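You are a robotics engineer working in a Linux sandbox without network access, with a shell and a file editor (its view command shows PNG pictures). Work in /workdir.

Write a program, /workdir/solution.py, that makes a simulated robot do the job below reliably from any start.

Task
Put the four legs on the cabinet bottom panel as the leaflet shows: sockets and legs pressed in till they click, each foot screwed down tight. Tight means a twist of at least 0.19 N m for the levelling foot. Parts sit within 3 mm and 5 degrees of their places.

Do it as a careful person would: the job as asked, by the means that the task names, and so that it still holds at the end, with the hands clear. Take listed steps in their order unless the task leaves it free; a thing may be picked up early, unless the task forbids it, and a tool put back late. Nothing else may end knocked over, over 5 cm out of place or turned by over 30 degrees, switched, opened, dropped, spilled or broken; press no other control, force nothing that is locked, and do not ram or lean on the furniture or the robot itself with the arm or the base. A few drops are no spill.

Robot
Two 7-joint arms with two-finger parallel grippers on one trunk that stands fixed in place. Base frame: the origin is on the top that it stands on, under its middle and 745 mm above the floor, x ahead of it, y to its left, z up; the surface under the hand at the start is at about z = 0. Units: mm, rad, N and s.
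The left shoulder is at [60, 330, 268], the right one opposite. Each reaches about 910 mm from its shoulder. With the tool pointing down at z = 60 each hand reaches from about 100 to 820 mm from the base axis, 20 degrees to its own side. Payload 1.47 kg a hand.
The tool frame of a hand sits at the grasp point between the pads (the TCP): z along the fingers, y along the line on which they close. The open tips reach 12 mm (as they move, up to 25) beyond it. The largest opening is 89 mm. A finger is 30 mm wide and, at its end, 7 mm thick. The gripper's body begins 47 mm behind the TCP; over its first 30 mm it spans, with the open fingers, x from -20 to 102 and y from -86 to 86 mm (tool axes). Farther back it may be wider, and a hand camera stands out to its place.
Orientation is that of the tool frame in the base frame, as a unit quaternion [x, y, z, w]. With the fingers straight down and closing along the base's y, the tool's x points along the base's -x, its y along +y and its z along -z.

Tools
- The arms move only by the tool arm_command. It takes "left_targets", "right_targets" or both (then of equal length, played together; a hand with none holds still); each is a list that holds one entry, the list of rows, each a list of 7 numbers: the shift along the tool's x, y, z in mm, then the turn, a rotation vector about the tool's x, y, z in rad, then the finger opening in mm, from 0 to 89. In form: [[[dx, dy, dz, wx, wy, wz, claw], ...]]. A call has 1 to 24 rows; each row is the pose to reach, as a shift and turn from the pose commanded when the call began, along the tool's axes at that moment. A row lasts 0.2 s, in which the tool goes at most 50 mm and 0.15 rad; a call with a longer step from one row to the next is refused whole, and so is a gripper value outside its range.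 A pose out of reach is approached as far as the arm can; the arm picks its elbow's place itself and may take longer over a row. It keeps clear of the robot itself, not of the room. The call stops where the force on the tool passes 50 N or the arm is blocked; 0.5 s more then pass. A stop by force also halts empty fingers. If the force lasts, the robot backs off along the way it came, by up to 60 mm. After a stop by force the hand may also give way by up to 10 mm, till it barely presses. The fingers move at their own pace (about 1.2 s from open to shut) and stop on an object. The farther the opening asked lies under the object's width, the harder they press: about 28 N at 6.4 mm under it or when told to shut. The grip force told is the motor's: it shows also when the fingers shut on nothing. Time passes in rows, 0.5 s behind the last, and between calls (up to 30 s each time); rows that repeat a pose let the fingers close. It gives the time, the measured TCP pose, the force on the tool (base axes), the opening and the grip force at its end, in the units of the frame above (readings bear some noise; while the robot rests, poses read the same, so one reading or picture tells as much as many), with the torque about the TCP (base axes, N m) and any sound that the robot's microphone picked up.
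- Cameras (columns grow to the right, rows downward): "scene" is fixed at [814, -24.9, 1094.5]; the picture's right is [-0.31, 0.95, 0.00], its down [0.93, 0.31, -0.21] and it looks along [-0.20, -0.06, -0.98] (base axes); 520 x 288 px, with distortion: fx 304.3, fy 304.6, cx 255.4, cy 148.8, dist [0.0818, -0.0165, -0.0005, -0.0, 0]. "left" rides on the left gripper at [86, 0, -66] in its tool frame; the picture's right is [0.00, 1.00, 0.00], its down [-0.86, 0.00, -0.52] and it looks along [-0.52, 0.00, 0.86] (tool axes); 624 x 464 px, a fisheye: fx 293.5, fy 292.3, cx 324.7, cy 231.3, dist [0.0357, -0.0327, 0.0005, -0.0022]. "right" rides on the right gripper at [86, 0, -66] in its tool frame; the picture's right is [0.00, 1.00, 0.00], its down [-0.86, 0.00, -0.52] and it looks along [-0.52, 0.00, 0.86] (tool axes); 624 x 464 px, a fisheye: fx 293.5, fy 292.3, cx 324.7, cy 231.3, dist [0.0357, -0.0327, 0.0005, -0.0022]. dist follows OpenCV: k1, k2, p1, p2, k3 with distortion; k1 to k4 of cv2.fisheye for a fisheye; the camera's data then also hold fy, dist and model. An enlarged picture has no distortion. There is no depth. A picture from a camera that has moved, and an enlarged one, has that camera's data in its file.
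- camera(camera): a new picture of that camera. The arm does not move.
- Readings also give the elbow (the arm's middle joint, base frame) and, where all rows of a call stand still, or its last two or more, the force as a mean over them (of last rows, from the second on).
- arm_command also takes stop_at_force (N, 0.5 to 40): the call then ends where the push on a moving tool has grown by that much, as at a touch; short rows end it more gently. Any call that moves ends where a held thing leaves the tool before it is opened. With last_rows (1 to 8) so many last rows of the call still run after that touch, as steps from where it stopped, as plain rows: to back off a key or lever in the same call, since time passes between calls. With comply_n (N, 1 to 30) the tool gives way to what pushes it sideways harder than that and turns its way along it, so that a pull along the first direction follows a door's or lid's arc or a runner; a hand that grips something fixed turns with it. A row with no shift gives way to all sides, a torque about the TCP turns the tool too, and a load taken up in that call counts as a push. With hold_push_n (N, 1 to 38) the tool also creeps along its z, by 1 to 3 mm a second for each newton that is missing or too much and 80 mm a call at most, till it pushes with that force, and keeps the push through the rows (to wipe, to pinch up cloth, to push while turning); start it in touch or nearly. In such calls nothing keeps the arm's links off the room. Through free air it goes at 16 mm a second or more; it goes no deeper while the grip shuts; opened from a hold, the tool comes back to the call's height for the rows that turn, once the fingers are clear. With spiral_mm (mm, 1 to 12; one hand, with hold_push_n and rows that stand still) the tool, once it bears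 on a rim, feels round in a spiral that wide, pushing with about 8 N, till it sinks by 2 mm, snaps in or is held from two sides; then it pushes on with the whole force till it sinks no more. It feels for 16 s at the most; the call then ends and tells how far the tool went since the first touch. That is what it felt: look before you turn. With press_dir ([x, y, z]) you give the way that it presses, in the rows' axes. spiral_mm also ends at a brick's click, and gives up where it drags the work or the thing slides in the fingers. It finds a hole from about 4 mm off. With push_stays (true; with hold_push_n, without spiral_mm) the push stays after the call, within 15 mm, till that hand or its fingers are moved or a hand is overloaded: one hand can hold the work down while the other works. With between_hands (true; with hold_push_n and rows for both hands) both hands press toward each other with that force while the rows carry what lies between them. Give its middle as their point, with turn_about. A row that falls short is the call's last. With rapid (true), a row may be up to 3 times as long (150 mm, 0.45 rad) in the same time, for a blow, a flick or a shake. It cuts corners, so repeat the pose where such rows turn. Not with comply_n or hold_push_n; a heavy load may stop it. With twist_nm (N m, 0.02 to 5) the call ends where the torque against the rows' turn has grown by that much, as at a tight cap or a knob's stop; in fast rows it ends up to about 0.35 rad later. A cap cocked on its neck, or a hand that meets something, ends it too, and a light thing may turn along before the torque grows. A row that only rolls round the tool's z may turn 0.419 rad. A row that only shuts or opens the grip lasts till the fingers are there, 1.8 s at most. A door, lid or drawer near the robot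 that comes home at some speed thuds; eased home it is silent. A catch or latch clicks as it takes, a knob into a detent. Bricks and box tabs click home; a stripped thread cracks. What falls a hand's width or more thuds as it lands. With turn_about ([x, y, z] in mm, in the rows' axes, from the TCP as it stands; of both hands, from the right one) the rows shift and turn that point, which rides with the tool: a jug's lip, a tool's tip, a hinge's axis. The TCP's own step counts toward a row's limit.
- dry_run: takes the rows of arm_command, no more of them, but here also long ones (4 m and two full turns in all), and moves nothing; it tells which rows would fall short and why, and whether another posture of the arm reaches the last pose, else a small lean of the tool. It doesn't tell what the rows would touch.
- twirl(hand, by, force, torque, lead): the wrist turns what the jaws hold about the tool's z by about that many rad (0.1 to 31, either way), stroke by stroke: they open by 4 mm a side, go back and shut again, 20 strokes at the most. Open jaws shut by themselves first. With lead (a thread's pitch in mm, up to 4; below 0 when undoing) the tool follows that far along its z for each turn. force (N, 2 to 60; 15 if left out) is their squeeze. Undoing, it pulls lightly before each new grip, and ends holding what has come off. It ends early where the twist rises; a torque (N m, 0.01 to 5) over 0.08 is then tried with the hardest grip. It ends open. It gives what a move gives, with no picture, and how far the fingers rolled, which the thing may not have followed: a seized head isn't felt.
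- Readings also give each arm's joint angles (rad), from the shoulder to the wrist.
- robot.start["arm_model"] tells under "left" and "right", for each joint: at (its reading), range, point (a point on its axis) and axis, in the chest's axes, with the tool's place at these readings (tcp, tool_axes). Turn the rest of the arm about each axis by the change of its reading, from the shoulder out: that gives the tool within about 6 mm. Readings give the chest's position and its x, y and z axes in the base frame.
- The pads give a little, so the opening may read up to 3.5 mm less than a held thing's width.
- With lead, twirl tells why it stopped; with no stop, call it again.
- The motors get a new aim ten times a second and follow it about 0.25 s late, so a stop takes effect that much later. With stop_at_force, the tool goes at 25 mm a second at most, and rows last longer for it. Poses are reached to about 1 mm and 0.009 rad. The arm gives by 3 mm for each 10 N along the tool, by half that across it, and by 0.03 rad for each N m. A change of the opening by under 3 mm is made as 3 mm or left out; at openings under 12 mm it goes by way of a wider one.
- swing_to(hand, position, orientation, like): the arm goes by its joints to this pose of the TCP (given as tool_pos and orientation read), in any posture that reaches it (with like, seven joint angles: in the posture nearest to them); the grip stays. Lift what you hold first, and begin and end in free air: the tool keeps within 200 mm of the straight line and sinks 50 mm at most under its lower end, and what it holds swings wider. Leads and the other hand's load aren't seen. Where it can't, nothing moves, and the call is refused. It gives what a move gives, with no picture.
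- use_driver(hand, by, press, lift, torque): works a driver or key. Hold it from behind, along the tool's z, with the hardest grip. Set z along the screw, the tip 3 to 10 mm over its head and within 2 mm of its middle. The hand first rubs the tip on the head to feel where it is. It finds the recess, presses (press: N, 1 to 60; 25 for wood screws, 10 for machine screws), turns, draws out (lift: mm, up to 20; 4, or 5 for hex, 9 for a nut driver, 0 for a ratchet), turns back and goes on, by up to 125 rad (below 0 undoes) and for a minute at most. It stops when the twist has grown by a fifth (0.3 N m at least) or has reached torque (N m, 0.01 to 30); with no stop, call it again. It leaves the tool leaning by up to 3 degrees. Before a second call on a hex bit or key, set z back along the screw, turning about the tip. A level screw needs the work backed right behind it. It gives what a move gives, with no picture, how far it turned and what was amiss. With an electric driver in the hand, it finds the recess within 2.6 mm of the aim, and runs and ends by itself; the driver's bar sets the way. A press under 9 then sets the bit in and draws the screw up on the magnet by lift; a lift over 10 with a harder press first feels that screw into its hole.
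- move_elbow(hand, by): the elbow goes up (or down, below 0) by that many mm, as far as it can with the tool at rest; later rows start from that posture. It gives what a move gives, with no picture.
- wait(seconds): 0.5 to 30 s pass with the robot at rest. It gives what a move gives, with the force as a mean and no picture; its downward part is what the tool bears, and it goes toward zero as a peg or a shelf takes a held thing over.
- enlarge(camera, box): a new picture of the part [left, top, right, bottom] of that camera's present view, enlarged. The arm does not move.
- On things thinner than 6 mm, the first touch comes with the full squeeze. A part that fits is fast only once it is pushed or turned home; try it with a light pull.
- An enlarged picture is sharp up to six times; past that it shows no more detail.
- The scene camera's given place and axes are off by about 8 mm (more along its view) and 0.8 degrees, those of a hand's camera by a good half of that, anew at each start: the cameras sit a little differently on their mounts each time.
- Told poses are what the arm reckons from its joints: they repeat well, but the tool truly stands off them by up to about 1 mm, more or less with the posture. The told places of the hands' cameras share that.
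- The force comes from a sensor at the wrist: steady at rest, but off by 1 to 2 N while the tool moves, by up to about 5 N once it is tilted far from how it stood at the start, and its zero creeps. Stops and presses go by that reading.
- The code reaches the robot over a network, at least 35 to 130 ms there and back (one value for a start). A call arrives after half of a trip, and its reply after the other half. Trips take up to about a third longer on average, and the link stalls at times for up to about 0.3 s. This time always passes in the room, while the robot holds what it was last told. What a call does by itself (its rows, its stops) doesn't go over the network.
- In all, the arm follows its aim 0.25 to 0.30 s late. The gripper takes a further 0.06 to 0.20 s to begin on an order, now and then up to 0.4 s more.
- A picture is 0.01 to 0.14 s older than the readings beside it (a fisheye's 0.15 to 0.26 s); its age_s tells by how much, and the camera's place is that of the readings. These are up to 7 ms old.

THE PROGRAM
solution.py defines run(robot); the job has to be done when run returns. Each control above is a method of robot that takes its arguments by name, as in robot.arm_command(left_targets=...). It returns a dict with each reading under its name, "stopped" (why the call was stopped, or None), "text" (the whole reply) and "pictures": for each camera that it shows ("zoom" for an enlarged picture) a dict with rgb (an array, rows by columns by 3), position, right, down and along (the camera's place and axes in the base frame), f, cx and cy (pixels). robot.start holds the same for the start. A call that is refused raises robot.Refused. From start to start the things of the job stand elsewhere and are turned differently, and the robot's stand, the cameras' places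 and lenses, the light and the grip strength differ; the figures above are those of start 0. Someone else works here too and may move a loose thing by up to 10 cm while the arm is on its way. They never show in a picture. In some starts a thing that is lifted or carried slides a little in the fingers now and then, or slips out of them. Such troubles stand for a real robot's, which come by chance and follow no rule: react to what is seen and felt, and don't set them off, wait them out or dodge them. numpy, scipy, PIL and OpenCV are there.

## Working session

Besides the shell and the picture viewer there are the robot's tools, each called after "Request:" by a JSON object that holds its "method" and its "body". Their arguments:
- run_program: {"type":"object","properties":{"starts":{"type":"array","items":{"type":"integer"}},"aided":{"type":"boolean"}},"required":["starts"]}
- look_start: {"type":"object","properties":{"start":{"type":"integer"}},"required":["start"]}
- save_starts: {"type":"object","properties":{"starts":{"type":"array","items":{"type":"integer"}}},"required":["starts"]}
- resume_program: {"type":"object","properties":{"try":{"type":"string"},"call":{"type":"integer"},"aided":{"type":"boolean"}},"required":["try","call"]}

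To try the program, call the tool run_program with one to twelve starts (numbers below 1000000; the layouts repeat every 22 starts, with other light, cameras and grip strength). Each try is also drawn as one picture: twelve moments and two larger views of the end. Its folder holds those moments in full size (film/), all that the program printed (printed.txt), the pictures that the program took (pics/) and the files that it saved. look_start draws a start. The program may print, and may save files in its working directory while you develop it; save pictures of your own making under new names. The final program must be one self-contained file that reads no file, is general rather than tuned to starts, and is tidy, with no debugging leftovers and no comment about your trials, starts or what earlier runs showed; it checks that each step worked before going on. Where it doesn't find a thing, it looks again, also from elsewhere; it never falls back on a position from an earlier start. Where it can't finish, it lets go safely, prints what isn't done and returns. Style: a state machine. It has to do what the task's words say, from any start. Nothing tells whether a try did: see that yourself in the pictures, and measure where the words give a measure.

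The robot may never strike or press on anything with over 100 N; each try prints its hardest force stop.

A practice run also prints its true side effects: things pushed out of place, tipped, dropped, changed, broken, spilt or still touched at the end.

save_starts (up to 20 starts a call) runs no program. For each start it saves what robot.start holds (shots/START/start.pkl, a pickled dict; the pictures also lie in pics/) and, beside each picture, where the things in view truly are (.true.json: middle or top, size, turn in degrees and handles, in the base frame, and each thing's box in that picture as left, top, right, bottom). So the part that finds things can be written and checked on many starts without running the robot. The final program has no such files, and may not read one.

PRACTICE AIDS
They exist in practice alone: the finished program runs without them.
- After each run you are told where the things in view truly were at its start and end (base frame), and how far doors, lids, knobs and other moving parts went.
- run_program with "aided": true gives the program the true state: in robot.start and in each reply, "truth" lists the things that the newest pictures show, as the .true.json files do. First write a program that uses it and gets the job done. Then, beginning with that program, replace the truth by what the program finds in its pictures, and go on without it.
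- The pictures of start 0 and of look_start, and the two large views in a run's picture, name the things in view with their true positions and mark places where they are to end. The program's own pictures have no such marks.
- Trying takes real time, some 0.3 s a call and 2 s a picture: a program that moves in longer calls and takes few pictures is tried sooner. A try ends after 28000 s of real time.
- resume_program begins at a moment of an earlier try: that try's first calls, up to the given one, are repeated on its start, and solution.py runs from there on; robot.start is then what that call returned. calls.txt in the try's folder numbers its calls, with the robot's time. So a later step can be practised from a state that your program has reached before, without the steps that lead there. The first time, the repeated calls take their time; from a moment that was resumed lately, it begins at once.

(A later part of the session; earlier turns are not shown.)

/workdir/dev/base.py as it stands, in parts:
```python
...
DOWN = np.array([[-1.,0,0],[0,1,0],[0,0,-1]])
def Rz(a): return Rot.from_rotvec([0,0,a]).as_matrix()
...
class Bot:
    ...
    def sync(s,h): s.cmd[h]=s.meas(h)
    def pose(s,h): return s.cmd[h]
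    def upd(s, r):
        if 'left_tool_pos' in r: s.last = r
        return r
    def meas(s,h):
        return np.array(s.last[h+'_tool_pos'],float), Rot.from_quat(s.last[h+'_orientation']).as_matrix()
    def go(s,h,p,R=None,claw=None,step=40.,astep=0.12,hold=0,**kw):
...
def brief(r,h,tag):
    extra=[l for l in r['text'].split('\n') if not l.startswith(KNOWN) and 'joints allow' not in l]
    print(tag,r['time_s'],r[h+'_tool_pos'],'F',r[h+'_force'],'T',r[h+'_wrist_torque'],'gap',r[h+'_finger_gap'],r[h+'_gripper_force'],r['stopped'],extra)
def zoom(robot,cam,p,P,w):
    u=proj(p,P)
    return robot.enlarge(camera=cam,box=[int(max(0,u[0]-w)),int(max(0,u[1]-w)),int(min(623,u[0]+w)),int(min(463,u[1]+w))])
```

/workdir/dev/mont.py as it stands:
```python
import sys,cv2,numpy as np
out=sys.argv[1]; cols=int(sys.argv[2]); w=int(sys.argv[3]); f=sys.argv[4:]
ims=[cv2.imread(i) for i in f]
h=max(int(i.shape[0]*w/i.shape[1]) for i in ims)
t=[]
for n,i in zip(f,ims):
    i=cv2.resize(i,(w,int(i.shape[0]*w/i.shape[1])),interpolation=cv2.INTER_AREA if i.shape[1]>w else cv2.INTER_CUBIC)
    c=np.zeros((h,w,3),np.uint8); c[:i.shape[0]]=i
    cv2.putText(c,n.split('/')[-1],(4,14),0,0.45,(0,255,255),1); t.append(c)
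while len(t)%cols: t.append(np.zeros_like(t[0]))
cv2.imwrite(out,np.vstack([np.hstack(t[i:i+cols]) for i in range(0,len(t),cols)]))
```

```bash
cd /workdir; cat runs/009*/printed.txt; python3 dev/mont.py pics/b.png 3 600 runs/009*/pics/*zoom.png
```

```text
view 12.3 [500.3, -39.9, 119.6] F [0.5, -0.8, 0.2] T [0.07, 0.05, 0.1] gap 88.7 0.1 None []
down 22.7 [580.1, 229.0, 53.1] F [-0.3, -0.1, 0.3] T [0.01, -0.06, -0.01] gap 76.2 0.0 None []
grip 25.0 [579.6, 229.1, 52.6] F [0.0, -0.5, 0.1] T [0.06, 0.0, -0.01] gap 42.8 26.9 None []
lift 26.2 [579.7, 229.3, 92.9] F [0.1, -0.3, 0.0] T [0.04, 0.01, -0.01] gap 42.8 26.9 None []
over 31.3 [565.2, 94.3, 62.6] F [-0.6, 0.0, -0.3] T [-0.01, -0.1, 0.0] gap 42.8 27.1 None []
   TRUE [([566.0, 95.0, 41.0], 90.0, 0, [21.0, 60.0])]
touch 34.1 [565.1, 94.6, 57.0] F [-0.2, -0.3, -0.2] T [-0.02, -0.08, -0.01] gap 42.8 26.8 stopped in row 10 (left hand): the force on the tool changed by as much as was asked; the commanded pose now lies on the row's line, as far along as the tool got ["stopped in row 10 (left hand): the force on the tool changed by as much as was asked; the commanded pose now lies on the row's line, as far along as the tool got"]
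   TRUE [([566.0, 95.0, 35.0], 90.0, 1, [15.0, 55.0])]
spiral 38.3 [564.7, 94.2, 47.3] F [-0.8, -0.1, -0.2] T [0.2, -0.08, 0.04] gap 42.8 27.3 stopped in row 4 (left hand): it sank and bears again, or is held from two sides; the commanded pose is now the measured one ['the left tool went since the first touch: [-0.4, -0.2, -9.0]', 'heard: snap', 'stopped in row 4 (left hand): it sank and bears again, or is held from two sides; the commanded pose is now the measured one']
   TRUE [([565.0, 95.0, 27.0], 90.0, 0, [7.0, 46.0])]
push 41.3 [566.5, 93.6, 47.0] F [-19.4, 7.8, 36.8] T [0.33, 0.28, 0.0] gap 42.8 26.9 None []
   TRUE [([567.0, 94.0, 26.0], 90.0, 0, [7.0, 46.0])]
open 43.8 [566.1, 93.9, 47.0] F [-0.2, -0.5, 0.3] T [0.08, -0.04, -0.01] gap 76.2 0.0 None []
   TRUE [([566.0, 94.0, 27.0], 90.0, 0, [7.0, 46.0])]
down 49.6 [389.5, 230.8, 81.6] F [-0.1, 0.2, 0.0] T [-0.03, -0.01, -0.02] gap 76.2 0.0 None []
grip 51.8 [389.5, 230.4, 81.8] F [0.2, 0.1, 0.4] T [-0.07, 0.04, 0.0] gap 34.7 26.7 None []
lift 53.1 [390.0, 230.6, 122.2] F [-0.1, 0.0, -0.2] T [0.0, -0.03, -0.02] gap 34.7 26.5 None []
over 59.1 [564.1, 95.6, 125.0] F [-0.1, -0.2, -0.6] T [0.03, -0.01, -0.01] gap 34.7 27.1 None []
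   TRUE [([565.0, 95.0, 102.0], 90.0, 1, [49.0, 154.0])]
touch 62.7 [564.5, 95.1, 103.9] F [0.6, -0.9, 0.7] T [0.03, -0.1, -0.01] gap 34.7 26.3 stopped in row 14 (left hand): the force on the tool changed by as much as was asked; the commanded pose now lies on the row's line, as far along as the tool got ["stopped in row 14 (left hand): the force on the tool changed by as much as was asked; the commanded pose now lies on the row's line, as far along as the tool got"]
   TRUE [([566.0, 95.0, 80.0], 90.0, 1, [27.0, 133.0])]
push 65.7 [565.3, 94.2, 101.9] F [-8.3, 2.9, 20.4] T [0.21, 0.24, -0.01] gap 34.7 26.4 None ['heard: snap']
   TRUE [([566.0, 94.0, 79.0], 90.0, 0, [26.0, 131.0])]
push 68.7 [568.5, 94.1, 92.8] F [-8.1, 3.6, 31.4] T [0.3, 0.18, -0.01] gap 34.7 26.7 None []
   TRUE [([566.0, 94.0, 79.0], 90.0, 0, [26.0, 131.0])]
```

View /workdir/pics/b.png

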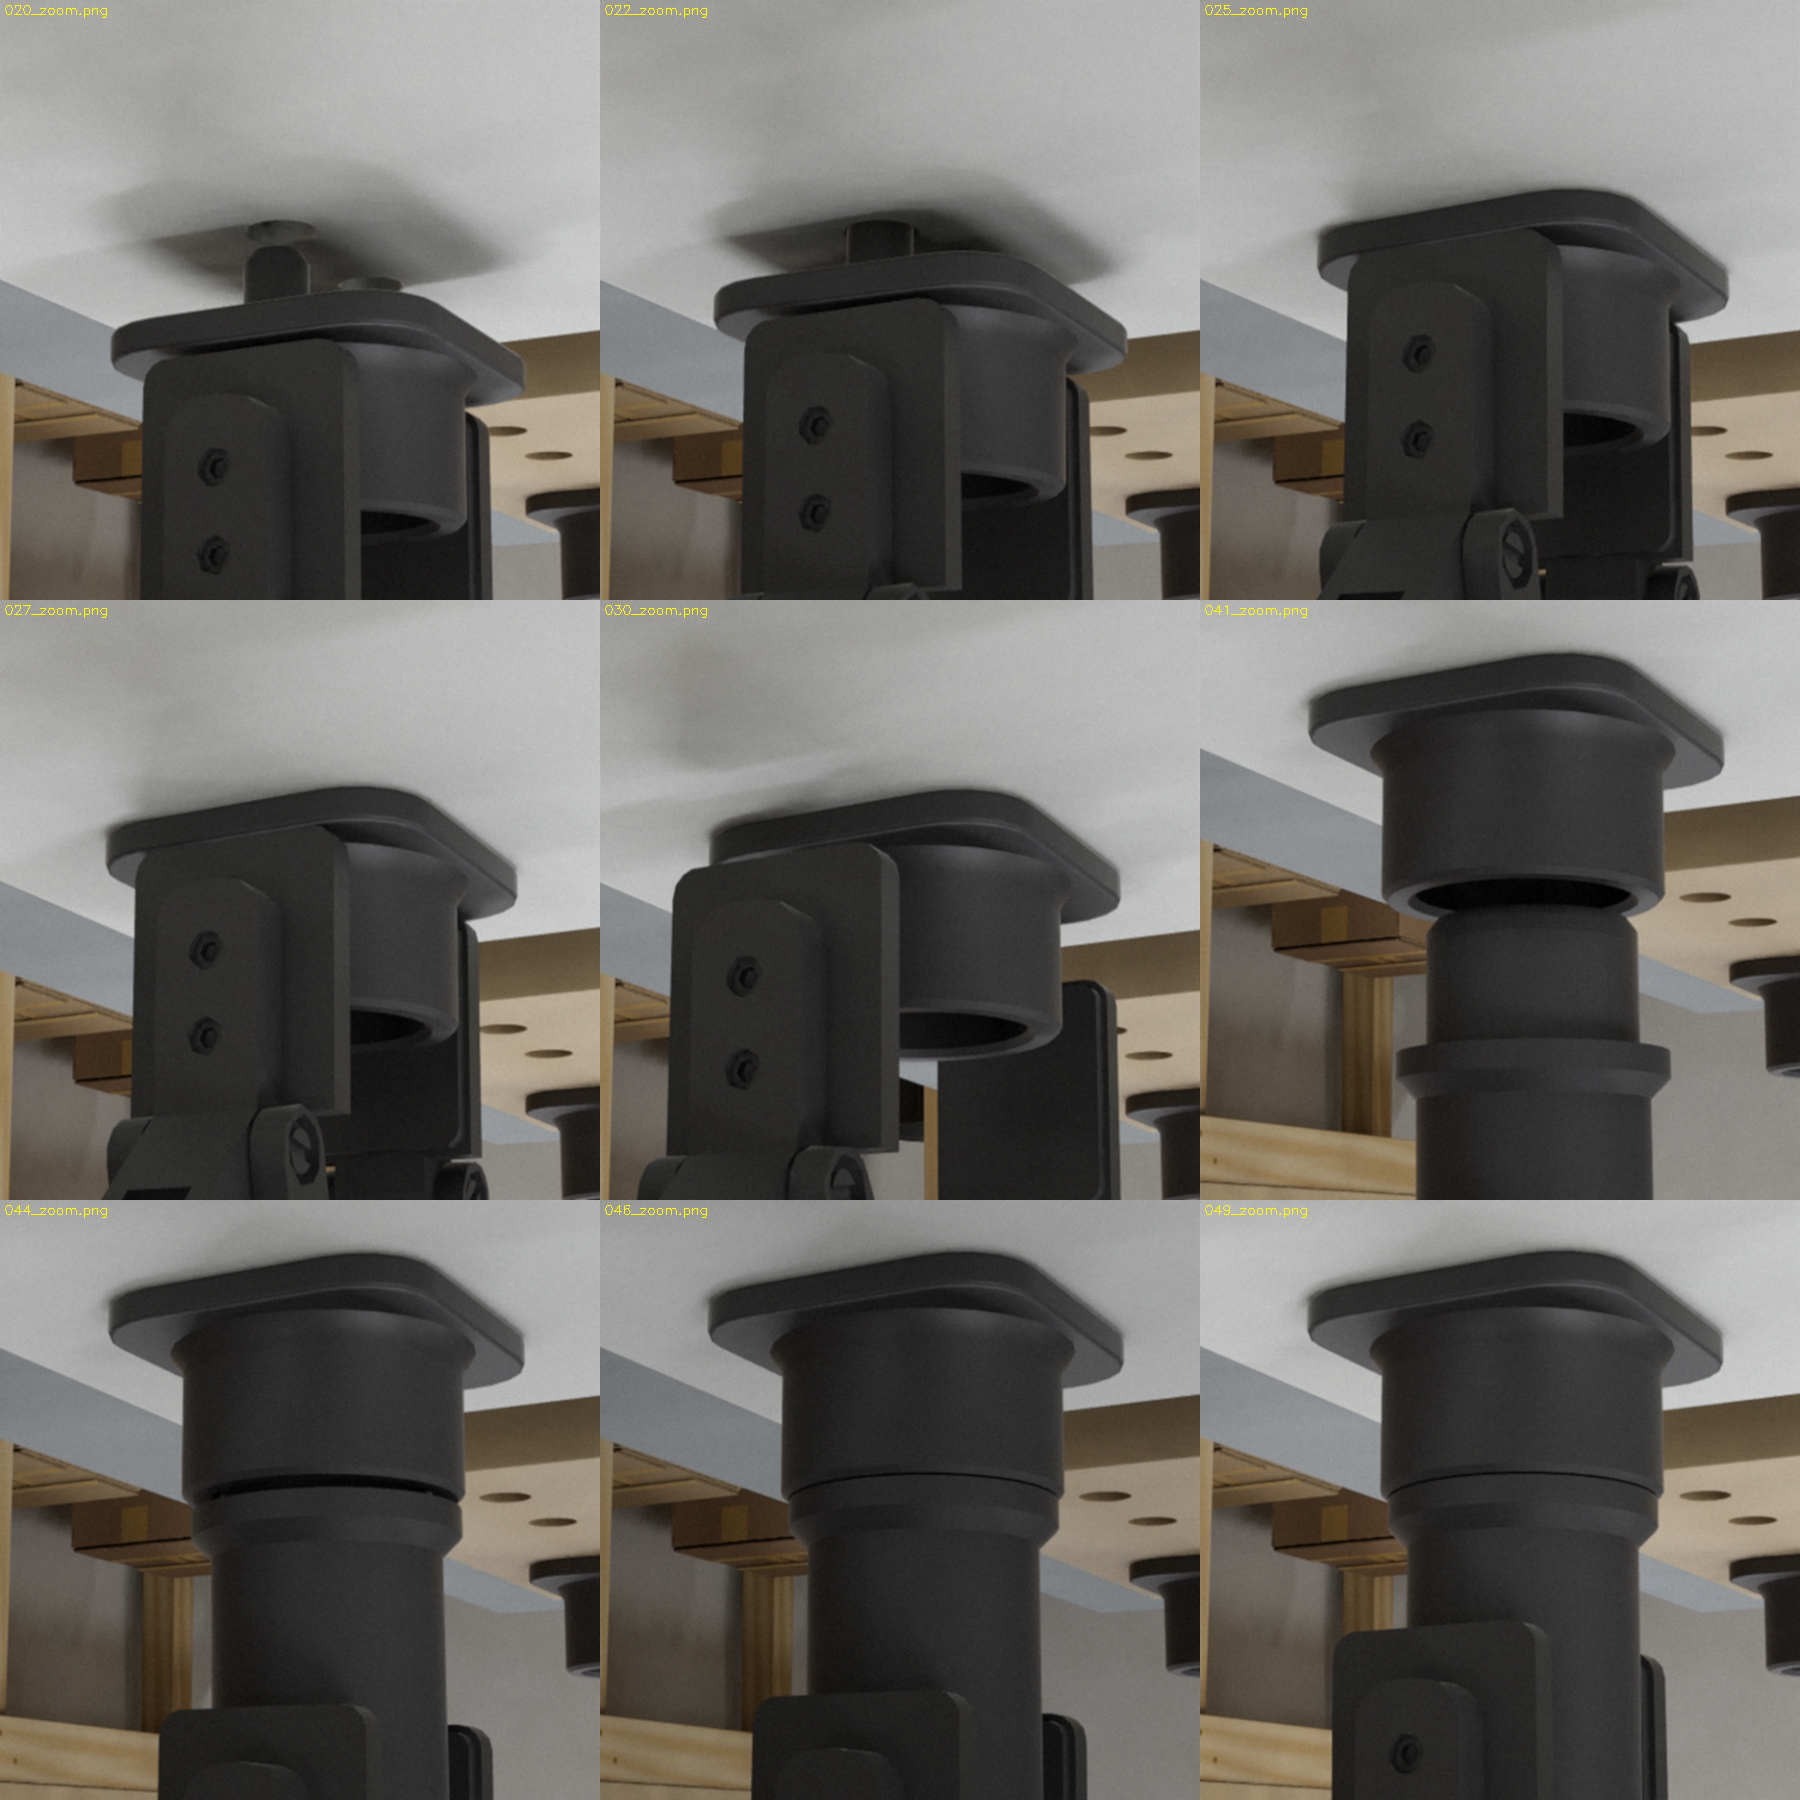

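```bash
cd /workdir; tail -8 runs/009*/calls.txt; cat >> dev/base.py <<'EOF'
def mv(b,h,p,R=None,**kw):
    for i in range(3):
        r=b.go(h,p,R,**kw)
        m,Rm=b.meas(h)
        if r['stopped'] or (np.linalg.norm(m-p)<1.6 and np.linalg.norm(Rot.from_matrix(Rm@b.pose(h)[1].T).as_rotvec())<0.012): return r
        print('   resync',m-p)
        R=b.pose(h)[1]; b.sync(h)
    return r
EOF
cat dev/base.py > solution.py; cat >> solution.py <<'EOF'
def run(robot):
    b=Bot(robot); h='left'
    RL=Rz(np.pi)@DOWN
    T=(565.7,94.3)
    p=robot.camera(camera='right')['pictures']['right']
    def tr(name,z=145):
        r=zoom(robot,'right',p,[*T,z],60)
        print('   TRUE',[(t['centre'],t['yaw'],t['tilt'],t['foot_top_z']) for t in r['truth'] if t['name']==name and np.hypot(t['centre'][0]-T[0],t['centre'][1]-T[1])<40])
    def pick(xy,z):
        mv(b,h,[*xy,220],RL,claw=76)
        r=mv(b,h,[*xy,z],RL,step=25); brief(r,h,'down')
        r=b.go(h,[*xy,z],RL,claw=0); brief(r,h,'grip')
        r=b.go(h,[*xy,z+40],RL,step=15); brief(r,h,'lift')
        b.go(h,[*xy,220],RL)
        b.go(h,[*T,220],RL)
    r=b.go(h,b.pose(h)[0],claw=76); brief(r,h,'open')
    mv(b,h,[*T,230],RL)
    b.go('right',b.pose('right')[0]+[0,0,90]); p=robot.camera(camera='right')['pictures']['right']
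    pick((485,229),49)
    r=mv(b,h,[*T,180],RL,step=25); tr('levelling foot')
    r=b.go(h,[*T,140],RL,step=2,stop_at_force=4); brief(r,h,'touch'); tr('levelling foot')
    for i in range(7):
        t=time.time()
        r=b.upd(robot.twirl(hand=h,by=6.3,force=15,torque=0.25,lead=3)); brief(r,h,'twirl'); print(r['left_orientation'],r['left_joint angles'],time.time()-t)
        tr('levelling foot')
        if r['stopped']: break
    b.sync(h)
    b.go(h,b.pose(h)[0]+[0,0,80],claw=76)
    tr('levelling foot')
EOF
```

```text
31 59.1 s arm_command
32 59.3 s enlarge
33 62.7 s arm_command
34 62.8 s enlarge
35 65.7 s arm_command
36 65.8 s enlarge
37 68.7 s arm_command
38 68.8 s enlarge
```

Request:
{"method": "resume_program", "body": {"try": "009_start2", "call": 35, "aided": true}}

```text
start 2: the program ran to its end; ended at 96 s after 20 calls; force stops 0; side effects: none; picture: runs/010_start2/film.png
truly, at the start (base frame, mm): leg socket middle [580.0, -471.0, 31.0], turned 90.0 degrees; cabinet leg middle [390.0, -471.0, 59.0], turned 90.0 degrees; levelling foot middle [485.0, -471.0, 27.0], turned 90.0 degrees; leg socket middle [580.0, -379.0, 31.0], turned 90.0 degrees; cabinet leg middle [390.0, -379.0, 59.0], turned 90.0 degrees; levelling foot middle [485.0, -379.0, 27.0], turned 90.0 degrees; leg socket middle [580.0, 229.0, 31.0], turned 90.0 degrees; cabinet leg middle [390.0, 229.0, 59.0], turned 90.0 degrees; levelling foot middle [485.0, 229.0, 27.0], turned 90.0 degrees; leg socket middle [580.0, 321.0, 31.0], turned 90.0 degrees; cabinet leg middle [390.0, 321.0, 59.0], turned 90.0 degrees; levelling foot middle [485.0, 321.0, 27.0], turned 90.0 degrees; cabinet bottom panel middle [485.0, -75.0, 9.0], turned 90.0 degrees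; leg holder middle [485.0, 275.0, 11.0], turned 90.0 degrees; cabinet base leaflet middle [201.0, -48.0, 133.0], turned 85.0 degrees; leg holder middle [485.0, -425.0, 11.0], turned 90.0 degrees
truly, at the end (base frame, mm): leg socket middle [580.0, -471.0, 31.0], turned 90.0 degrees; cabinet leg middle [390.0, -471.0, 59.0], turned 90.0 degrees; levelling foot middle [485.0, -471.0, 27.0], turned 90.0 degrees; leg socket middle [580.0, -379.0, 31.0], turned 90.0 degrees; cabinet leg middle [390.0, -379.0, 59.0], turned 90.0 degrees; levelling foot middle [485.0, -379.0, 27.0], turned 90.0 degrees; leg socket middle [566.0, 94.0, 27.0], turned 90.0 degrees; cabinet leg middle [566.0, 94.0, 79.0], turned 64.0 degrees; levelling foot middle [566.0, 94.0, 136.0], turned -120.0 degrees; leg socket middle [580.0, 321.0, 31.0], turned 90.0 degrees; cabinet leg middle [390.0, 321.0, 59.0], turned 90.0 degrees; levelling foot middle [485.0, 321.0, 27.0], turned 90.0 degrees; cabinet bottom panel middle [486.0, -75.0, 9.0], turned 90.0 degrees; leg holder middle [485.0, 275.0, 11.0], turned 90.0 degrees; cabinet base leaflet middle [201.0, -48.0, 133.0], turned 85.0 degrees; leg holder middle [485.0, -425.0, 11.0], turned 90.0 degrees
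open 67.7 [565.0, 94.5, 101.8] F [-0.2, -0.1, 0.3] T [0.02, -0.04, -0.01] gap 75.5 0.1 None []
   resync [ -1.5   0.8 -11.5]
down 75.1 [485.5, 228.5, 48.7] F [0.4, -0.1, -0.1] T [0.01, 0.05, -0.01] gap 75.5 0.1 None []
grip 77.1 [485.3, 228.4, 49.0] F [0.1, 0.1, 0.2] T [-0.02, 0.03, -0.01] gap 55.8 27.8 None []
lift 78.4 [485.0, 229.0, 88.9] F [-0.6, 0.1, -0.4] T [-0.03, -0.1, -0.01] gap 55.8 27.8 None []
   TRUE [([566.0, 95.0, 158.0], 90.0, 0, [137.0, 179.0])]
touch 87.2 [566.1, 94.3, 159.5] F [-0.3, 0.0, 0.4] T [0.05, -0.04, -0.01] gap 55.8 27.3 stopped in row 12 (left hand): the force on the tool changed by as much as was asked; the commanded pose now lies on the row's line, as far along as the tool got ["stopped in row 12 (left hand): the force on the tool changed by as much as was asked; the commanded pose now lies on the row's line, as far along as the tool got"]
   TRUE [([566.0, 94.0, 138.0], 90.0, 0, [117.0, 159.0])]
twirl 94.2 [565.8, 94.4, 157.2] F [-1.0, -0.2, -0.1] T [-0.06, 0.14, -0.01] gap 55.8 27.5 it has come off its thread and is still held ['heard: pop', 'fingers rolled: 3.665', 'strokes: 2', 'stopped: it has come off its thread and is still held']
[0.257, 0.966, -0.002, 0.0] [-0.127, 0.435, 0.653, 1.775, -0.298, 1.033, -3.028] 9.05889630317688
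   TRUE [([566.0, 94.0, 136.0], -120.0, 0, [115.0, 157.0])]
   TRUE [([566.0, 94.0, 136.0], -120.0, 0, [115.0, 157.0])]
```

```bash
cd /workdir; cat runs/010*/printed.txt; python3 dev/mont.py pics/b.png 4 450 runs/010*/pics/*zoom.png
```

```text
open 67.7 [565.0, 94.5, 101.8] F [-0.2, -0.1, 0.3] T [0.02, -0.04, -0.01] gap 75.5 0.1 None []
   resync [ -1.5   0.8 -11.5]
down 75.1 [485.5, 228.5, 48.7] F [0.4, -0.1, -0.1] T [0.01, 0.05, -0.01] gap 75.5 0.1 None []
grip 77.1 [485.3, 228.4, 49.0] F [0.1, 0.1, 0.2] T [-0.02, 0.03, -0.01] gap 55.8 27.8 None []
lift 78.4 [485.0, 229.0, 88.9] F [-0.6, 0.1, -0.4] T [-0.03, -0.1, -0.01] gap 55.8 27.8 None []
   TRUE [([566.0, 95.0, 158.0], 90.0, 0, [137.0, 179.0])]
touch 87.2 [566.1, 94.3, 159.5] F [-0.3, 0.0, 0.4] T [0.05, -0.04, -0.01] gap 55.8 27.3 stopped in row 12 (left hand): the force on the tool changed by as much as was asked; the commanded pose now lies on the row's line, as far along as the tool got ["stopped in row 12 (left hand): the force on the tool changed by as much as was asked; the commanded pose now lies on the row's line, as far along as the tool got"]
   TRUE [([566.0, 94.0, 138.0], 90.0, 0, [117.0, 159.0])]
twirl 94.2 [565.8, 94.4, 157.2] F [-1.0, -0.2, -0.1] T [-0.06, 0.14, -0.01] gap 55.8 27.5 it has come off its thread and is still held ['heard: pop', 'fingers rolled: 3.665', 'strokes: 2', 'stopped: it has come off its thread and is still held']
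[0.257, 0.966, -0.002, 0.0] [-0.127, 0.435, 0.653, 1.775, -0.298, 1.033, -3.028] 9.05889630317688
   TRUE [([566.0, 94.0, 136.0], -120.0, 0, [115.0, 157.0])]
   TRUE [([566.0, 94.0, 136.0], -120.0, 0, [115.0, 157.0])]
```

View /workdir/pics/b.png

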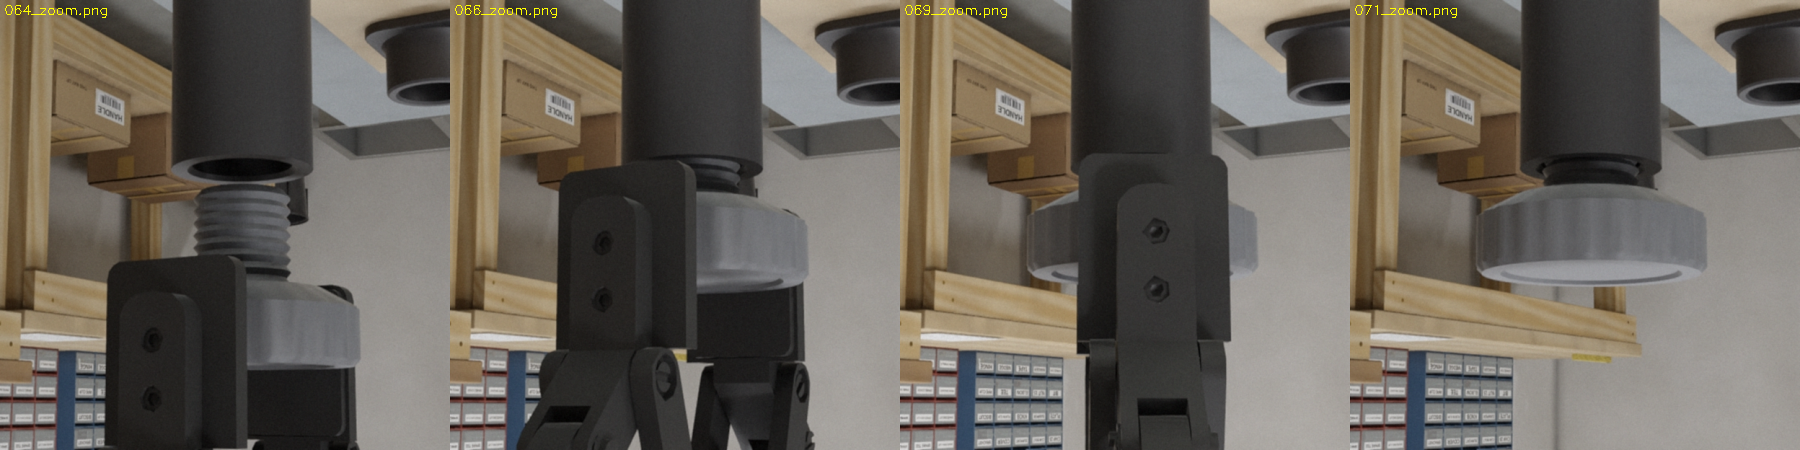

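```bash
cd /workdir; cat runs/010*/calls.txt | tail -12; cat dev/base.py > solution.py; cat >> solution.py <<'EOF'
def run(robot):
    b=Bot(robot); h='left'; b.claw[h]=0
    T=(565.7,94.3)
    def tr():
        r=robot.camera(camera='right')
        print('   TRUE',[(t['name'][-4:],t['centre'],t['yaw'],t['tilt']) for t in r['truth'] if np.hypot(t['centre'][0]-T[0],t['centre'][1]-T[1])<40])
    tr()
    def turn(a,dz,**kw):
        P,R=b.pose(h); return b.go(h,P+[0,0,dz],R@Rz(a),astep=0.2,hold=2,**kw)
    r=turn(0,-1.5); brief(r,h,'pre')
    for s in range(5):
        for i in range(5):
            r=turn(0.55,-0.55*3/6.28); brief(r,h,'turn'); 
            if i%2==0: tr()
            if abs(r['left_wrist_torque'][2])>0.3: return
        r=b.go(h,b.pose(h)[0],claw=66); brief(r,h,'open'); tr()
        r=turn(-2.75,0)
        r=b.go(h,b.pose(h)[0],claw=0); brief(r,h,'shut')
EOF
```

```text
44 77.1 s arm_command
45 78.4 s arm_command
46 79.8 s arm_command
47 82.1 s arm_command
48 84.0 s arm_command
49 84.1 s enlarge
50 87.2 s arm_command
51 87.3 s enlarge
52 94.2 s twirl
53 94.3 s enlarge
54 95.4 s arm_command
55 95.6 s enlarge
```

Request:
{"method": "resume_program", "body": {"try": "010_start2", "call": 50, "aided": true}}

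```text
start 2: the program ran to its end; ended at 171 s after 62 calls; force stops 0; side effects: lg foot is still touched; picture: runs/011_start2/film.png
truly, at the start (base frame, mm): leg socket middle [580.0, -471.0, 31.0], turned 90.0 degrees; cabinet leg middle [390.0, -471.0, 59.0], turned 90.0 degrees; levelling foot middle [485.0, -471.0, 27.0], turned 90.0 degrees; leg socket middle [580.0, -379.0, 31.0], turned 90.0 degrees; cabinet leg middle [390.0, -379.0, 59.0], turned 90.0 degrees; levelling foot middle [485.0, -379.0, 27.0], turned 90.0 degrees; leg socket middle [580.0, 229.0, 31.0], turned 90.0 degrees; cabinet leg middle [390.0, 229.0, 59.0], turned 90.0 degrees; levelling foot middle [485.0, 229.0, 27.0], turned 90.0 degrees; leg socket middle [580.0, 321.0, 31.0], turned 90.0 degrees; cabinet leg middle [390.0, 321.0, 59.0], turned 90.0 degrees; levelling foot middle [485.0, 321.0, 27.0], turned 90.0 degrees; cabinet bottom panel middle [485.0, -75.0, 9.0], turned 90.0 degrees; leg holder middle [485.0, 275.0, 11.0], turned 90.0 degrees; cabinet base leaflet middle [201.0, -48.0, 133.0], turned 85.0 degrees; leg holder middle [485.0, -425.0, 11.0], turned 90.0 degrees
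truly, at the end (base frame, mm): leg socket middle [580.0, -471.0, 31.0], turned 90.0 degrees; cabinet leg middle [390.0, -471.0, 59.0], turned 90.0 degrees; levelling foot middle [485.0, -471.0, 27.0], turned 90.0 degrees; leg socket middle [580.0, -379.0, 31.0], turned 90.0 degrees; cabinet leg middle [390.0, -379.0, 59.0], turned 90.0 degrees; levelling foot middle [485.0, -379.0, 27.0], turned 90.0 degrees; leg socket middle [566.0, 94.0, 27.0], turned 90.0 degrees; cabinet leg middle [566.0, 94.0, 79.0], turned -111.0 degrees; levelling foot middle [566.0, 94.0, 133.0], turned 21.0 degrees; leg socket middle [580.0, 321.0, 31.0], turned 90.0 degrees; cabinet leg middle [390.0, 321.0, 59.0], turned 90.0 degrees; levelling foot middle [485.0, 321.0, 27.0], turned 90.0 degrees; cabinet bottom panel middle [486.0, -75.0, 9.0], turned 90.0 degrees; leg holder middle [485.0, 275.0, 11.0], turned 90.0 degrees; cabinet base leaflet middle [201.0, -48.0, 133.0], turned 85.0 degrees; leg holder middle [485.0, -425.0, 11.0], turned 90.0 degrees
shut 138.3 [566.3, 94.4, 154.0] F [-0.3, -0.2, 0.2] T [0.0, -0.05, -0.02] gap 55.8 27.9 None []
turn 140.0 [566.4, 94.2, 153.6] F [-0.2, 0.4, 0.0] T [-0.06, -0.05, -0.01] gap 55.8 27.3 None []
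   TRUE [('cket', [566.0, 94.0, 27.0], 90.0, 0), (' leg', [566.0, 95.0, 79.0], 44.0, 0), ('foot', [566.0, 95.0, 134.0], -55.0, 0)]
turn 141.8 [566.2, 94.0, 153.3] F [-0.1, -0.5, -0.3] T [0.05, 0.02, -0.01] gap 55.8 27.5 None []
turn 143.5 [566.0, 94.1, 153.1] F [-2.9, 0.4, 0.8] T [0.05, 0.0, 0.03] gap 55.8 27.5 None []
   TRUE [('cket', [566.0, 94.0, 27.0], 90.0, 0), (' leg', [566.0, 95.0, 79.0], 44.0, 0), ('foot', [566.0, 95.0, 133.0], -118.0, 0)]
turn 145.5 [566.4, 94.2, 153.0] F [-1.8, -0.1, 0.8] T [-0.06, 0.1, 0.01] gap 55.8 28.0 None ['heard: pop']
turn 147.1 [566.4, 94.5, 152.9] F [-1.9, -0.5, 2.7] T [0.04, 0.13, 0.02] gap 55.8 27.5 None []
   TRUE [('cket', [566.0, 94.0, 27.0], 90.0, 0), (' leg', [567.0, 95.0, 79.0], 11.0, 0), ('foot', [567.0, 95.0, 133.0], 179.0, 0)]
open 148.6 [566.4, 94.9, 152.6] F [-0.1, -0.1, -0.4] T [0.01, -0.01, -0.01] gap 66.0 0.1 None []
   TRUE [('cket', [566.0, 94.0, 27.0], 90.0, 0), (' leg', [567.0, 95.0, 79.0], 11.0, 0), ('foot', [567.0, 95.0, 133.0], 179.0, 0)]
shut 154.7 [566.9, 94.4, 152.4] F [-0.3, 0.1, 0.3] T [-0.03, -0.03, -0.01] gap 55.8 26.9 None []
turn 156.4 [566.4, 94.4, 152.4] F [-0.1, 0.0, 0.0] T [-0.02, -0.03, -0.02] gap 55.8 27.5 None []
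   TRUE [('cket', [566.0, 94.0, 27.0], 90.0, 0), (' leg', [566.0, 95.0, 79.0], -21.0, 0), ('foot', [566.0, 95.0, 133.0], 148.0, 0)]
turn 158.2 [566.2, 94.1, 152.3] F [-0.6, -0.3, 2.6] T [0.04, -0.04, -0.02] gap 55.8 27.6 None []
turn 159.9 [566.1, 94.1, 152.2] F [-0.3, -0.4, 2.5] T [0.04, 0.03, 0.0] gap 55.8 27.7 None []
   TRUE [('cket', [566.0, 94.0, 27.0], 90.0, 0), (' leg', [567.0, 95.0, 79.0], -76.0, 0), ('foot', [567.0, 95.0, 133.0], 84.0, 0)]
turn 161.7 [566.0, 94.1, 152.1] F [-1.3, 0.0, 3.1] T [0.02, 0.15, 0.01] gap 55.8 27.8 None []
turn 163.4 [566.0, 94.2, 152.0] F [-1.2, 0.4, 3.5] T [-0.02, 0.01, 0.01] gap 55.8 28.2 None []
   TRUE [('cket', [566.0, 94.0, 27.0], 90.0, 0), (' leg', [567.0, 95.0, 79.0], -111.0, 0), ('foot', [567.0, 95.0, 133.0], 21.0, 0)]
open 164.9 [566.8, 94.8, 150.6] F [-0.3, 0.3, 0.2] T [-0.04, -0.04, -0.01] gap 66.0 0.1 None []
   TRUE [('cket', [566.0, 94.0, 27.0], 90.0, 0), (' leg', [566.0, 95.0, 79.0], -111.0, 0), ('foot', [566.0, 95.0, 133.0], 21.0, 0)]
shut 170.9 [566.3, 94.3, 150.7] F [0.0, -0.5, 0.3] T [0.14, -0.02, -0.02] gap 55.8 27.1 None []
```

```bash
cd /workdir; cat runs/011*/printed.txt | head -50
```

```text
   TRUE [('cket', [566.0, 94.0, 27.0], 90.0, 0), (' leg', [566.0, 94.0, 79.0], 90.0, 0), ('foot', [566.0, 94.0, 138.0], 90.0, 0)]
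pre 88.6 [566.2, 94.3, 159.6] F [-0.8, 0.3, 2.6] T [0.05, -0.02, -0.01] gap 55.8 27.1 None []
turn 90.3 [566.2, 94.1, 159.3] F [-0.5, 0.1, 2.6] T [-0.02, 0.01, 0.03] gap 55.8 27.7 None []
   TRUE [('cket', [566.0, 94.0, 27.0], 90.0, 0), (' leg', [566.0, 94.0, 79.0], 90.0, 0), ('foot', [566.0, 94.0, 138.0], 58.0, 0)]
turn 92.1 [566.0, 94.1, 159.0] F [0.4, -2.1, 2.7] T [-0.07, 0.0, -0.03] gap 55.8 27.9 None []
turn 93.7 [565.9, 94.1, 158.8] F [-2.1, -1.5, 3.4] T [-0.04, -0.02, 0.03] gap 55.8 27.9 None []
   TRUE [('cket', [566.0, 94.0, 27.0], 90.0, 0), (' leg', [566.0, 94.0, 79.0], 90.0, 0), ('foot', [566.0, 95.0, 137.0], -5.0, 0)]
turn 95.6 [566.2, 94.3, 158.1] F [-0.9, -1.3, 2.8] T [-0.17, -0.06, 0.01] gap 55.8 27.4 None ['heard: pop']
turn 97.2 [566.1, 94.4, 157.9] F [-1.7, -1.0, 3.4] T [-0.19, 0.05, 0.0] gap 55.8 27.6 None []
   TRUE [('cket', [566.0, 94.0, 27.0], 90.0, 0), (' leg', [567.0, 95.0, 79.0], 85.0, 0), ('foot', [567.0, 95.0, 136.0], -68.0, 0)]
open 98.8 [566.1, 94.8, 157.8] F [-0.3, -0.1, -0.3] T [0.02, -0.05, -0.01] gap 66.3 0.1 None ['heard: snap']
   TRUE [('cket', [566.0, 94.0, 27.0], 90.0, 0), (' leg', [566.0, 95.0, 79.0], 85.0, 0), ('foot', [566.0, 95.0, 136.0], -68.0, 0)]
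shut 104.9 [566.5, 94.3, 157.2] F [-0.4, 0.2, 0.2] T [-0.04, -0.04, -0.01] gap 55.8 26.6 None []
turn 106.6 [566.4, 94.2, 157.0] F [-0.1, 0.0, -0.2] T [-0.02, -0.01, -0.03] gap 55.8 27.6 None []
   TRUE [('cket', [566.0, 94.0, 27.0], 90.0, 0), (' leg', [566.0, 95.0, 79.0], 85.0, 0), ('foot', [566.0, 95.0, 136.0], -99.0, 0)]
turn 108.5 [566.3, 94.1, 156.7] F [-0.1, -0.2, -0.2] T [0.01, 0.01, -0.01] gap 55.8 27.6 None []
turn 110.3 [566.2, 94.1, 156.4] F [-0.1, 0.4, 0.0] T [-0.03, -0.01, 0.01] gap 55.8 26.9 None []
   TRUE [('cket', [566.0, 94.0, 27.0], 90.0, 0), (' leg', [566.0, 95.0, 79.0], 85.0, 0), ('foot', [566.0, 95.0, 135.0], -162.0, 0)]
turn 112.1 [566.2, 94.2, 156.0] F [-2.5, 0.2, 1.0] T [0.02, 0.01, 0.02] gap 55.8 27.3 None []
turn 113.8 [566.4, 94.1, 155.8] F [-1.0, -0.1, 2.9] T [0.06, 0.0, 0.01] gap 55.8 26.6 None ['heard: pop']
   TRUE [('cket', [566.0, 94.0, 27.0], 90.0, 0), (' leg', [567.0, 94.0, 79.0], 73.0, 0), ('foot', [567.0, 94.0, 135.0], 134.0, 0)]
open 115.2 [566.2, 94.3, 155.2] F [-0.2, -0.2, 0.1] T [0.02, -0.03, -0.01] gap 66.3 0.1 None ['heard: snap']
   TRUE [('cket', [566.0, 94.0, 27.0], 90.0, 0), (' leg', [567.0, 94.0, 79.0], 73.0, 0), ('foot', [567.0, 94.0, 135.0], 134.0, 0)]
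shut 121.3 [566.7, 94.3, 155.5] F [-0.2, 0.1, 0.3] T [-0.06, -0.02, -0.01] gap 55.8 27.1 None []
turn 123.0 [566.7, 94.0, 155.3] F [-0.4, -0.3, 0.1] T [0.02, -0.07, -0.03] gap 55.8 27.1 None []
   TRUE [('cket', [566.0, 94.0, 27.0], 90.0, 0), (' leg', [567.0, 94.0, 79.0], 73.0, 0), ('foot', [567.0, 94.0, 135.0], 103.0, 0)]
turn 124.8 [566.5, 94.0, 155.0] F [0.9, -2.5, 0.2] T [-0.01, 0.0, 0.03] gap 55.8 27.2 None []
turn 126.5 [566.3, 94.1, 154.8] F [0.3, -2.5, 2.2] T [0.0, 0.03, 0.01] gap 55.8 26.5 None []
   TRUE [('cket', [566.0, 94.0, 27.0], 90.0, 0), (' leg', [567.0, 94.0, 79.0], 73.0, 0), ('foot', [567.0, 95.0, 134.0], 40.0, 0)]
turn 128.6 [566.4, 94.8, 154.7] F [-1.6, -1.1, 3.2] T [-0.02, 0.2, 0.02] gap 55.8 27.3 None ['heard: pop']
turn 130.2 [566.3, 94.8, 154.5] F [-2.2, -1.1, 3.6] T [-0.02, 0.1, 0.02] gap 55.8 26.8 None []
   TRUE [('cket', [566.0, 94.0, 27.0], 90.0, 0), (' leg', [567.0, 95.0, 79.0], 44.0, 0), ('foot', [567.0, 95.0, 134.0], -23.0, 0)]
open 132.2 [566.4, 95.2, 154.5] F [0.0, -0.1, -0.2] T [0.01, 0.0, -0.01] gap 66.0 0.1 None ['heard: snap']
   TRUE [('cket', [566.0, 94.0, 27.0], 90.0, 0), (' leg', [566.0, 95.0, 79.0], 44.0, 0), ('foot', [566.0, 95.0, 134.0], -23.0, 0)]
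shut 138.3 [566.3, 94.4, 154.0] F [-0.3, -0.2, 0.2] T [0.0, -0.05, -0.02] gap 55.8 27.9 None []
turn 140.0 [566.4, 94.2, 153.6] F [-0.2, 0.4, 0.0] T [-0.06, -0.05, -0.01] gap 55.8 27.3 None []
   TRUE [('cket', [566.0, 94.0, 27.0], 90.0, 0), (' leg', [566.0, 95.0, 79.0], 44.0, 0), ('foot', [566.0, 95.0, 134.0], -55.0, 0)]
turn 141.8 [566.2, 94.0, 153.3] F [-0.1, -0.5, -0.3] T [0.05, 0.02, -0.01] gap 55.8 27.5 None []
turn 143.5 [566.0, 94.1, 153.1] F [-2.9, 0.4, 0.8] T [0.05, 0.0, 0.03] gap 55.8 27.5 None []
   TRUE [('cket', [566.0, 94.0, 27.0], 90.0, 0), (' leg', [566.0, 95.0, 79.0], 44.0, 0), ('foot', [566.0, 95.0, 133.0], -118.0, 0)]
turn 145.5 [566.4, 94.2, 153.0] F [-1.8, -0.1, 0.8] T [-0.06, 0.1, 0.01] gap 55.8 28.0 None ['heard: pop']
turn 147.1 [566.4, 94.5, 152.9] F [-1.9, -0.5, 2.7] T [0.04, 0.13, 0.02] gap 55.8 27.5 None []
   TRUE [('cket', [566.0, 94.0, 27.0], 90.0, 0), (' leg', [567.0, 95.0, 79.0], 11.0, 0), ('foot', [567.0, 95.0, 133.0], 179.0, 0)]
open 148.6 [566.4, 94.9, 152.6] F [-0.1, -0.1, -0.4] T [0.01, -0.01, -0.01] gap 66.0 0.1 None []
   TRUE [('cket', [566.0, 94.0, 27.0], 90.0, 0), (' leg', [567.0, 95.0, 79.0], 11.0, 0), ('foot', [567.0, 95.0, 133.0], 179.0, 0)]
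shut 154.7 [566.9, 94.4, 152.4] F [-0.3, 0.1, 0.3] T [-0.03, -0.03, -0.01] gap 55.8 26.9 None []
turn 156.4 [566.4, 94.4, 152.4] F [-0.1, 0.0, 0.0] T [-0.02, -0.03, -0.02] gap 55.8 27.5 None []
   TRUE [('cket', [566.0, 94.0, 27.0], 90.0, 0), (' leg', [566.0, 95.0, 79.0], -21.0, 0), ('foot', [566.0, 95.0, 133.0], 148.0, 0)]
turn 158.2 [566.2, 94.1, 152.3] F [-0.6, -0.3, 2.6] T [0.04, -0.04, -0.02] gap 55.8 27.6 None []
turn 159.9 [566.1, 94.1, 152.2] F [-0.3, -0.4, 2.5] T [0.04, 0.03, 0.0] gap 55.8 27.7 None []
```

```bash
cd /workdir; cat dev/base.py > solution.py; cat >> solution.py <<'EOF'
def run(robot):
    b=Bot(robot); h='left'
    RL=Rz(np.pi)@DOWN
    T=(565.7,94.3)
    def tr():
        r=robot.camera(camera='right')
        print('   TRUE',[(t['name'][-4:],t['centre'],t['yaw'],t['tilt']) for t in r['truth'] if np.hypot(t['centre'][0]-T[0],t['centre'][1]-T[1])<40])
    r=b.go(h,b.pose(h)[0],claw=60); brief(r,h,'open')
    mv(b,h,[*T,170],RL)
    def grip():
        mv(b,h,[*T,135],RL)
        r=b.go(h,b.pose(h)[0],claw=0); brief(r,h,'shut')
    def opn():
        r=b.go(h,b.pose(h)[0],claw=45); brief(r,h,'open'); tr()
    def test(name,dp,da,n):
        grip()
        for i in range(n):
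            P,R=b.pose(h); r=b.go(h,P+dp,R@Rz(da),hold=1); brief(r,h,name)
            if 'heard' in r: break
        tr()
    test('twist',np.zeros(3),0.012,14); opn()
    test('bend x',np.array([0.6,0,0]),0,14); opn()
    test('bend y',np.array([0,0.6,0]),0,14); opn()
    test('twist',np.zeros(3),0.012,14); opn()
    test('pull',np.array([0,0,1.5]),0,14)
    r=b.go(h,b.pose(h)[0],RL,hold=3,hold_push_n=25,spiral_mm=1); brief(r,h,'spiral'); opn()
EOF
```

```text
(no output)
```

Request:
{"method": "resume_program", "body": {"try": "009_start2", "call": 35, "aided": true}}

```text
start 2: the program ran to its end; ended at 144 s after 62 calls; force stops 0; side effects: none; picture: runs/012_start2/film.png
truly, at the start (base frame, mm): leg socket middle [580.0, -471.0, 31.0], turned 90.0 degrees; cabinet leg middle [390.0, -471.0, 59.0], turned 90.0 degrees; levelling foot middle [485.0, -471.0, 27.0], turned 90.0 degrees; leg socket middle [580.0, -379.0, 31.0], turned 90.0 degrees; cabinet leg middle [390.0, -379.0, 59.0], turned 90.0 degrees; levelling foot middle [485.0, -379.0, 27.0], turned 90.0 degrees; leg socket middle [580.0, 229.0, 31.0], turned 90.0 degrees; cabinet leg middle [390.0, 229.0, 59.0], turned 90.0 degrees; levelling foot middle [485.0, 229.0, 27.0], turned 90.0 degrees; leg socket middle [580.0, 321.0, 31.0], turned 90.0 degrees; cabinet leg middle [390.0, 321.0, 59.0], turned 90.0 degrees; levelling foot middle [485.0, 321.0, 27.0], turned 90.0 degrees; cabinet bottom panel middle [485.0, -75.0, 9.0], turned 90.0 degrees; leg holder middle [485.0, 275.0, 11.0], turned 90.0 degrees; cabinet base leaflet middle [201.0, -48.0, 133.0], turned 85.0 degrees; leg holder middle [485.0, -425.0, 11.0], turned 90.0 degrees
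truly, at the end (base frame, mm): leg socket middle [580.0, -471.0, 31.0], turned 90.0 degrees; cabinet leg middle [390.0, -471.0, 59.0], turned 90.0 degrees; levelling foot middle [485.0, -471.0, 27.0], turned 90.0 degrees; leg socket middle [580.0, -379.0, 31.0], turned 90.0 degrees; cabinet leg middle [390.0, -379.0, 59.0], turned 90.0 degrees; levelling foot middle [485.0, -379.0, 27.0], turned 90.0 degrees; leg socket middle [566.0, 95.0, 27.0], turned 90.0 degrees; cabinet leg middle [566.0, 95.0, 80.0], turned 89.0 degrees; levelling foot middle [485.0, 229.0, 27.0], turned 90.0 degrees; leg socket middle [580.0, 321.0, 31.0], turned 90.0 degrees; cabinet leg middle [390.0, 321.0, 59.0], turned 90.0 degrees; levelling foot middle [485.0, 321.0, 27.0], turned 90.0 degrees; cabinet bottom panel middle [486.0, -75.0, 9.0], turned 90.0 degrees; leg holder middle [485.0, 275.0, 11.0], turned 90.0 degrees; cabinet base leaflet middle [201.0, -48.0, 133.0], turned 85.0 degrees; leg holder middle [485.0, -425.0, 11.0], turned 90.0 degrees
5 None []
bend y 102.6 [565.8, 94.0, 134.9] F [0.9, -2.2, -0.3] T [-0.04, -0.01, 0.01] gap 34.7 27.8 None []
bend y 103.7 [565.3, 95.0, 134.7] F [-0.5, -2.2, -0.1] T [-0.27, 0.01, -0.01] gap 34.7 28.1 None ['heard: pop']
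   TRUE [('cket', [566.0, 94.0, 27.0], 90.0, 0), (' leg', [566.0, 95.0, 79.0], 90.0, 0)]
open 105.1 [565.2, 95.5, 134.5] F [-0.3, 0.2, 0.1] T [-0.03, -0.04, -0.01] gap 44.9 0.1 None ['heard: snap']
   TRUE [('cket', [566.0, 94.0, 27.0], 90.0, 0), (' leg', [566.0, 95.0, 79.0], 90.0, 0)]
shut 107.6 [565.4, 94.7, 134.7] F [-1.1, 2.3, 0.5] T [0.07, -0.05, -0.01] gap 34.7 28.1 None []
twist 108.7 [565.3, 94.8, 134.7] F [-1.2, 2.4, 0.4] T [0.19, -0.01, 0.35] gap 34.7 28.5 None []
twist 109.8 [565.3, 94.7, 134.7] F [-1.5, 2.7, 0.4] T [-0.01, -0.04, 0.37] gap 34.7 28.1 None []
twist 110.9 [565.0, 94.8, 134.7] F [-1.5, 2.9, 0.9] T [0.16, 0.01, 0.34] gap 34.7 28.2 None []
twist 111.9 [565.0, 94.8, 134.6] F [-1.8, 3.0, 0.9] T [0.04, -0.02, 0.36] gap 34.7 28.1 None []
twist 113.0 [564.9, 94.8, 134.6] F [-1.5, 2.8, 0.9] T [0.04, -0.02, 0.35] gap 34.7 27.8 None []
twist 114.1 [564.7, 94.8, 134.6] F [-1.7, 3.4, 1.2] T [0.0, 0.0, 0.34] gap 34.7 27.6 None []
twist 115.3 [564.8, 93.4, 134.9] F [0.2, 1.2, -0.1] T [0.12, -0.04, 0.0] gap 34.7 27.4 None ['heard: pop']
   TRUE [('cket', [566.0, 94.0, 27.0], 90.0, 0), (' leg', [566.0, 94.0, 79.0], 90.0, 0)]
open 116.7 [564.9, 93.6, 134.7] F [-0.4, -0.1, 0.1] T [0.02, -0.06, -0.01] gap 44.9 0.0 None ['heard: snap']
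   TRUE [('cket', [566.0, 94.0, 27.0], 90.0, 0), (' leg', [566.0, 94.0, 79.0], 90.0, 0)]
shut 119.2 [565.3, 93.7, 134.7] F [2.2, -1.0, 0.6] T [0.0, -0.04, -0.02] gap 34.7 27.8 None []
pull 120.3 [565.3, 93.7, 134.7] F [1.2, -0.6, -1.9] T [-0.03, -0.07, -0.01] gap 34.7 28.2 None []
pull 121.3 [564.9, 93.8, 134.7] F [0.7, -1.0, -6.8] T [0.02, -0.11, 0.02] gap 34.7 27.3 None []
pull 122.4 [564.6, 93.9, 135.4] F [-0.3, -0.7, -9.3] T [0.07, -0.07, 0.06] gap 34.7 27.7 None []
pull 124.3 [565.6, 93.8, 142.1] F [-0.1, -0.7, 4.0] T [-0.08, -0.12, -0.01] gap 34.7 27.8 None ['heard: pop']
   TRUE [('cket', [566.0, 95.0, 27.0], 90.0, 0), (' leg', [566.0, 95.0, 80.0], 90.0, 1)]
spiral 141.5 [565.7, 93.5, 141.9] F [-0.2, 1.7, 7.0] T [0.14, -0.05, -0.01] gap 34.7 27.6 None ['the left tool went since the first touch: [0.0, -0.2, -0.2]']
open 144.0 [566.6, 92.8, 143.1] F [0.0, -0.5, -0.6] T [0.08, -0.01, -0.01] gap 44.9 0.0 None []
   TRUE [('cket', [566.0, 95.0, 27.0], 90.0, 0), (' leg', [566.0, 95.0, 80.0], 89.0, 0)]
```

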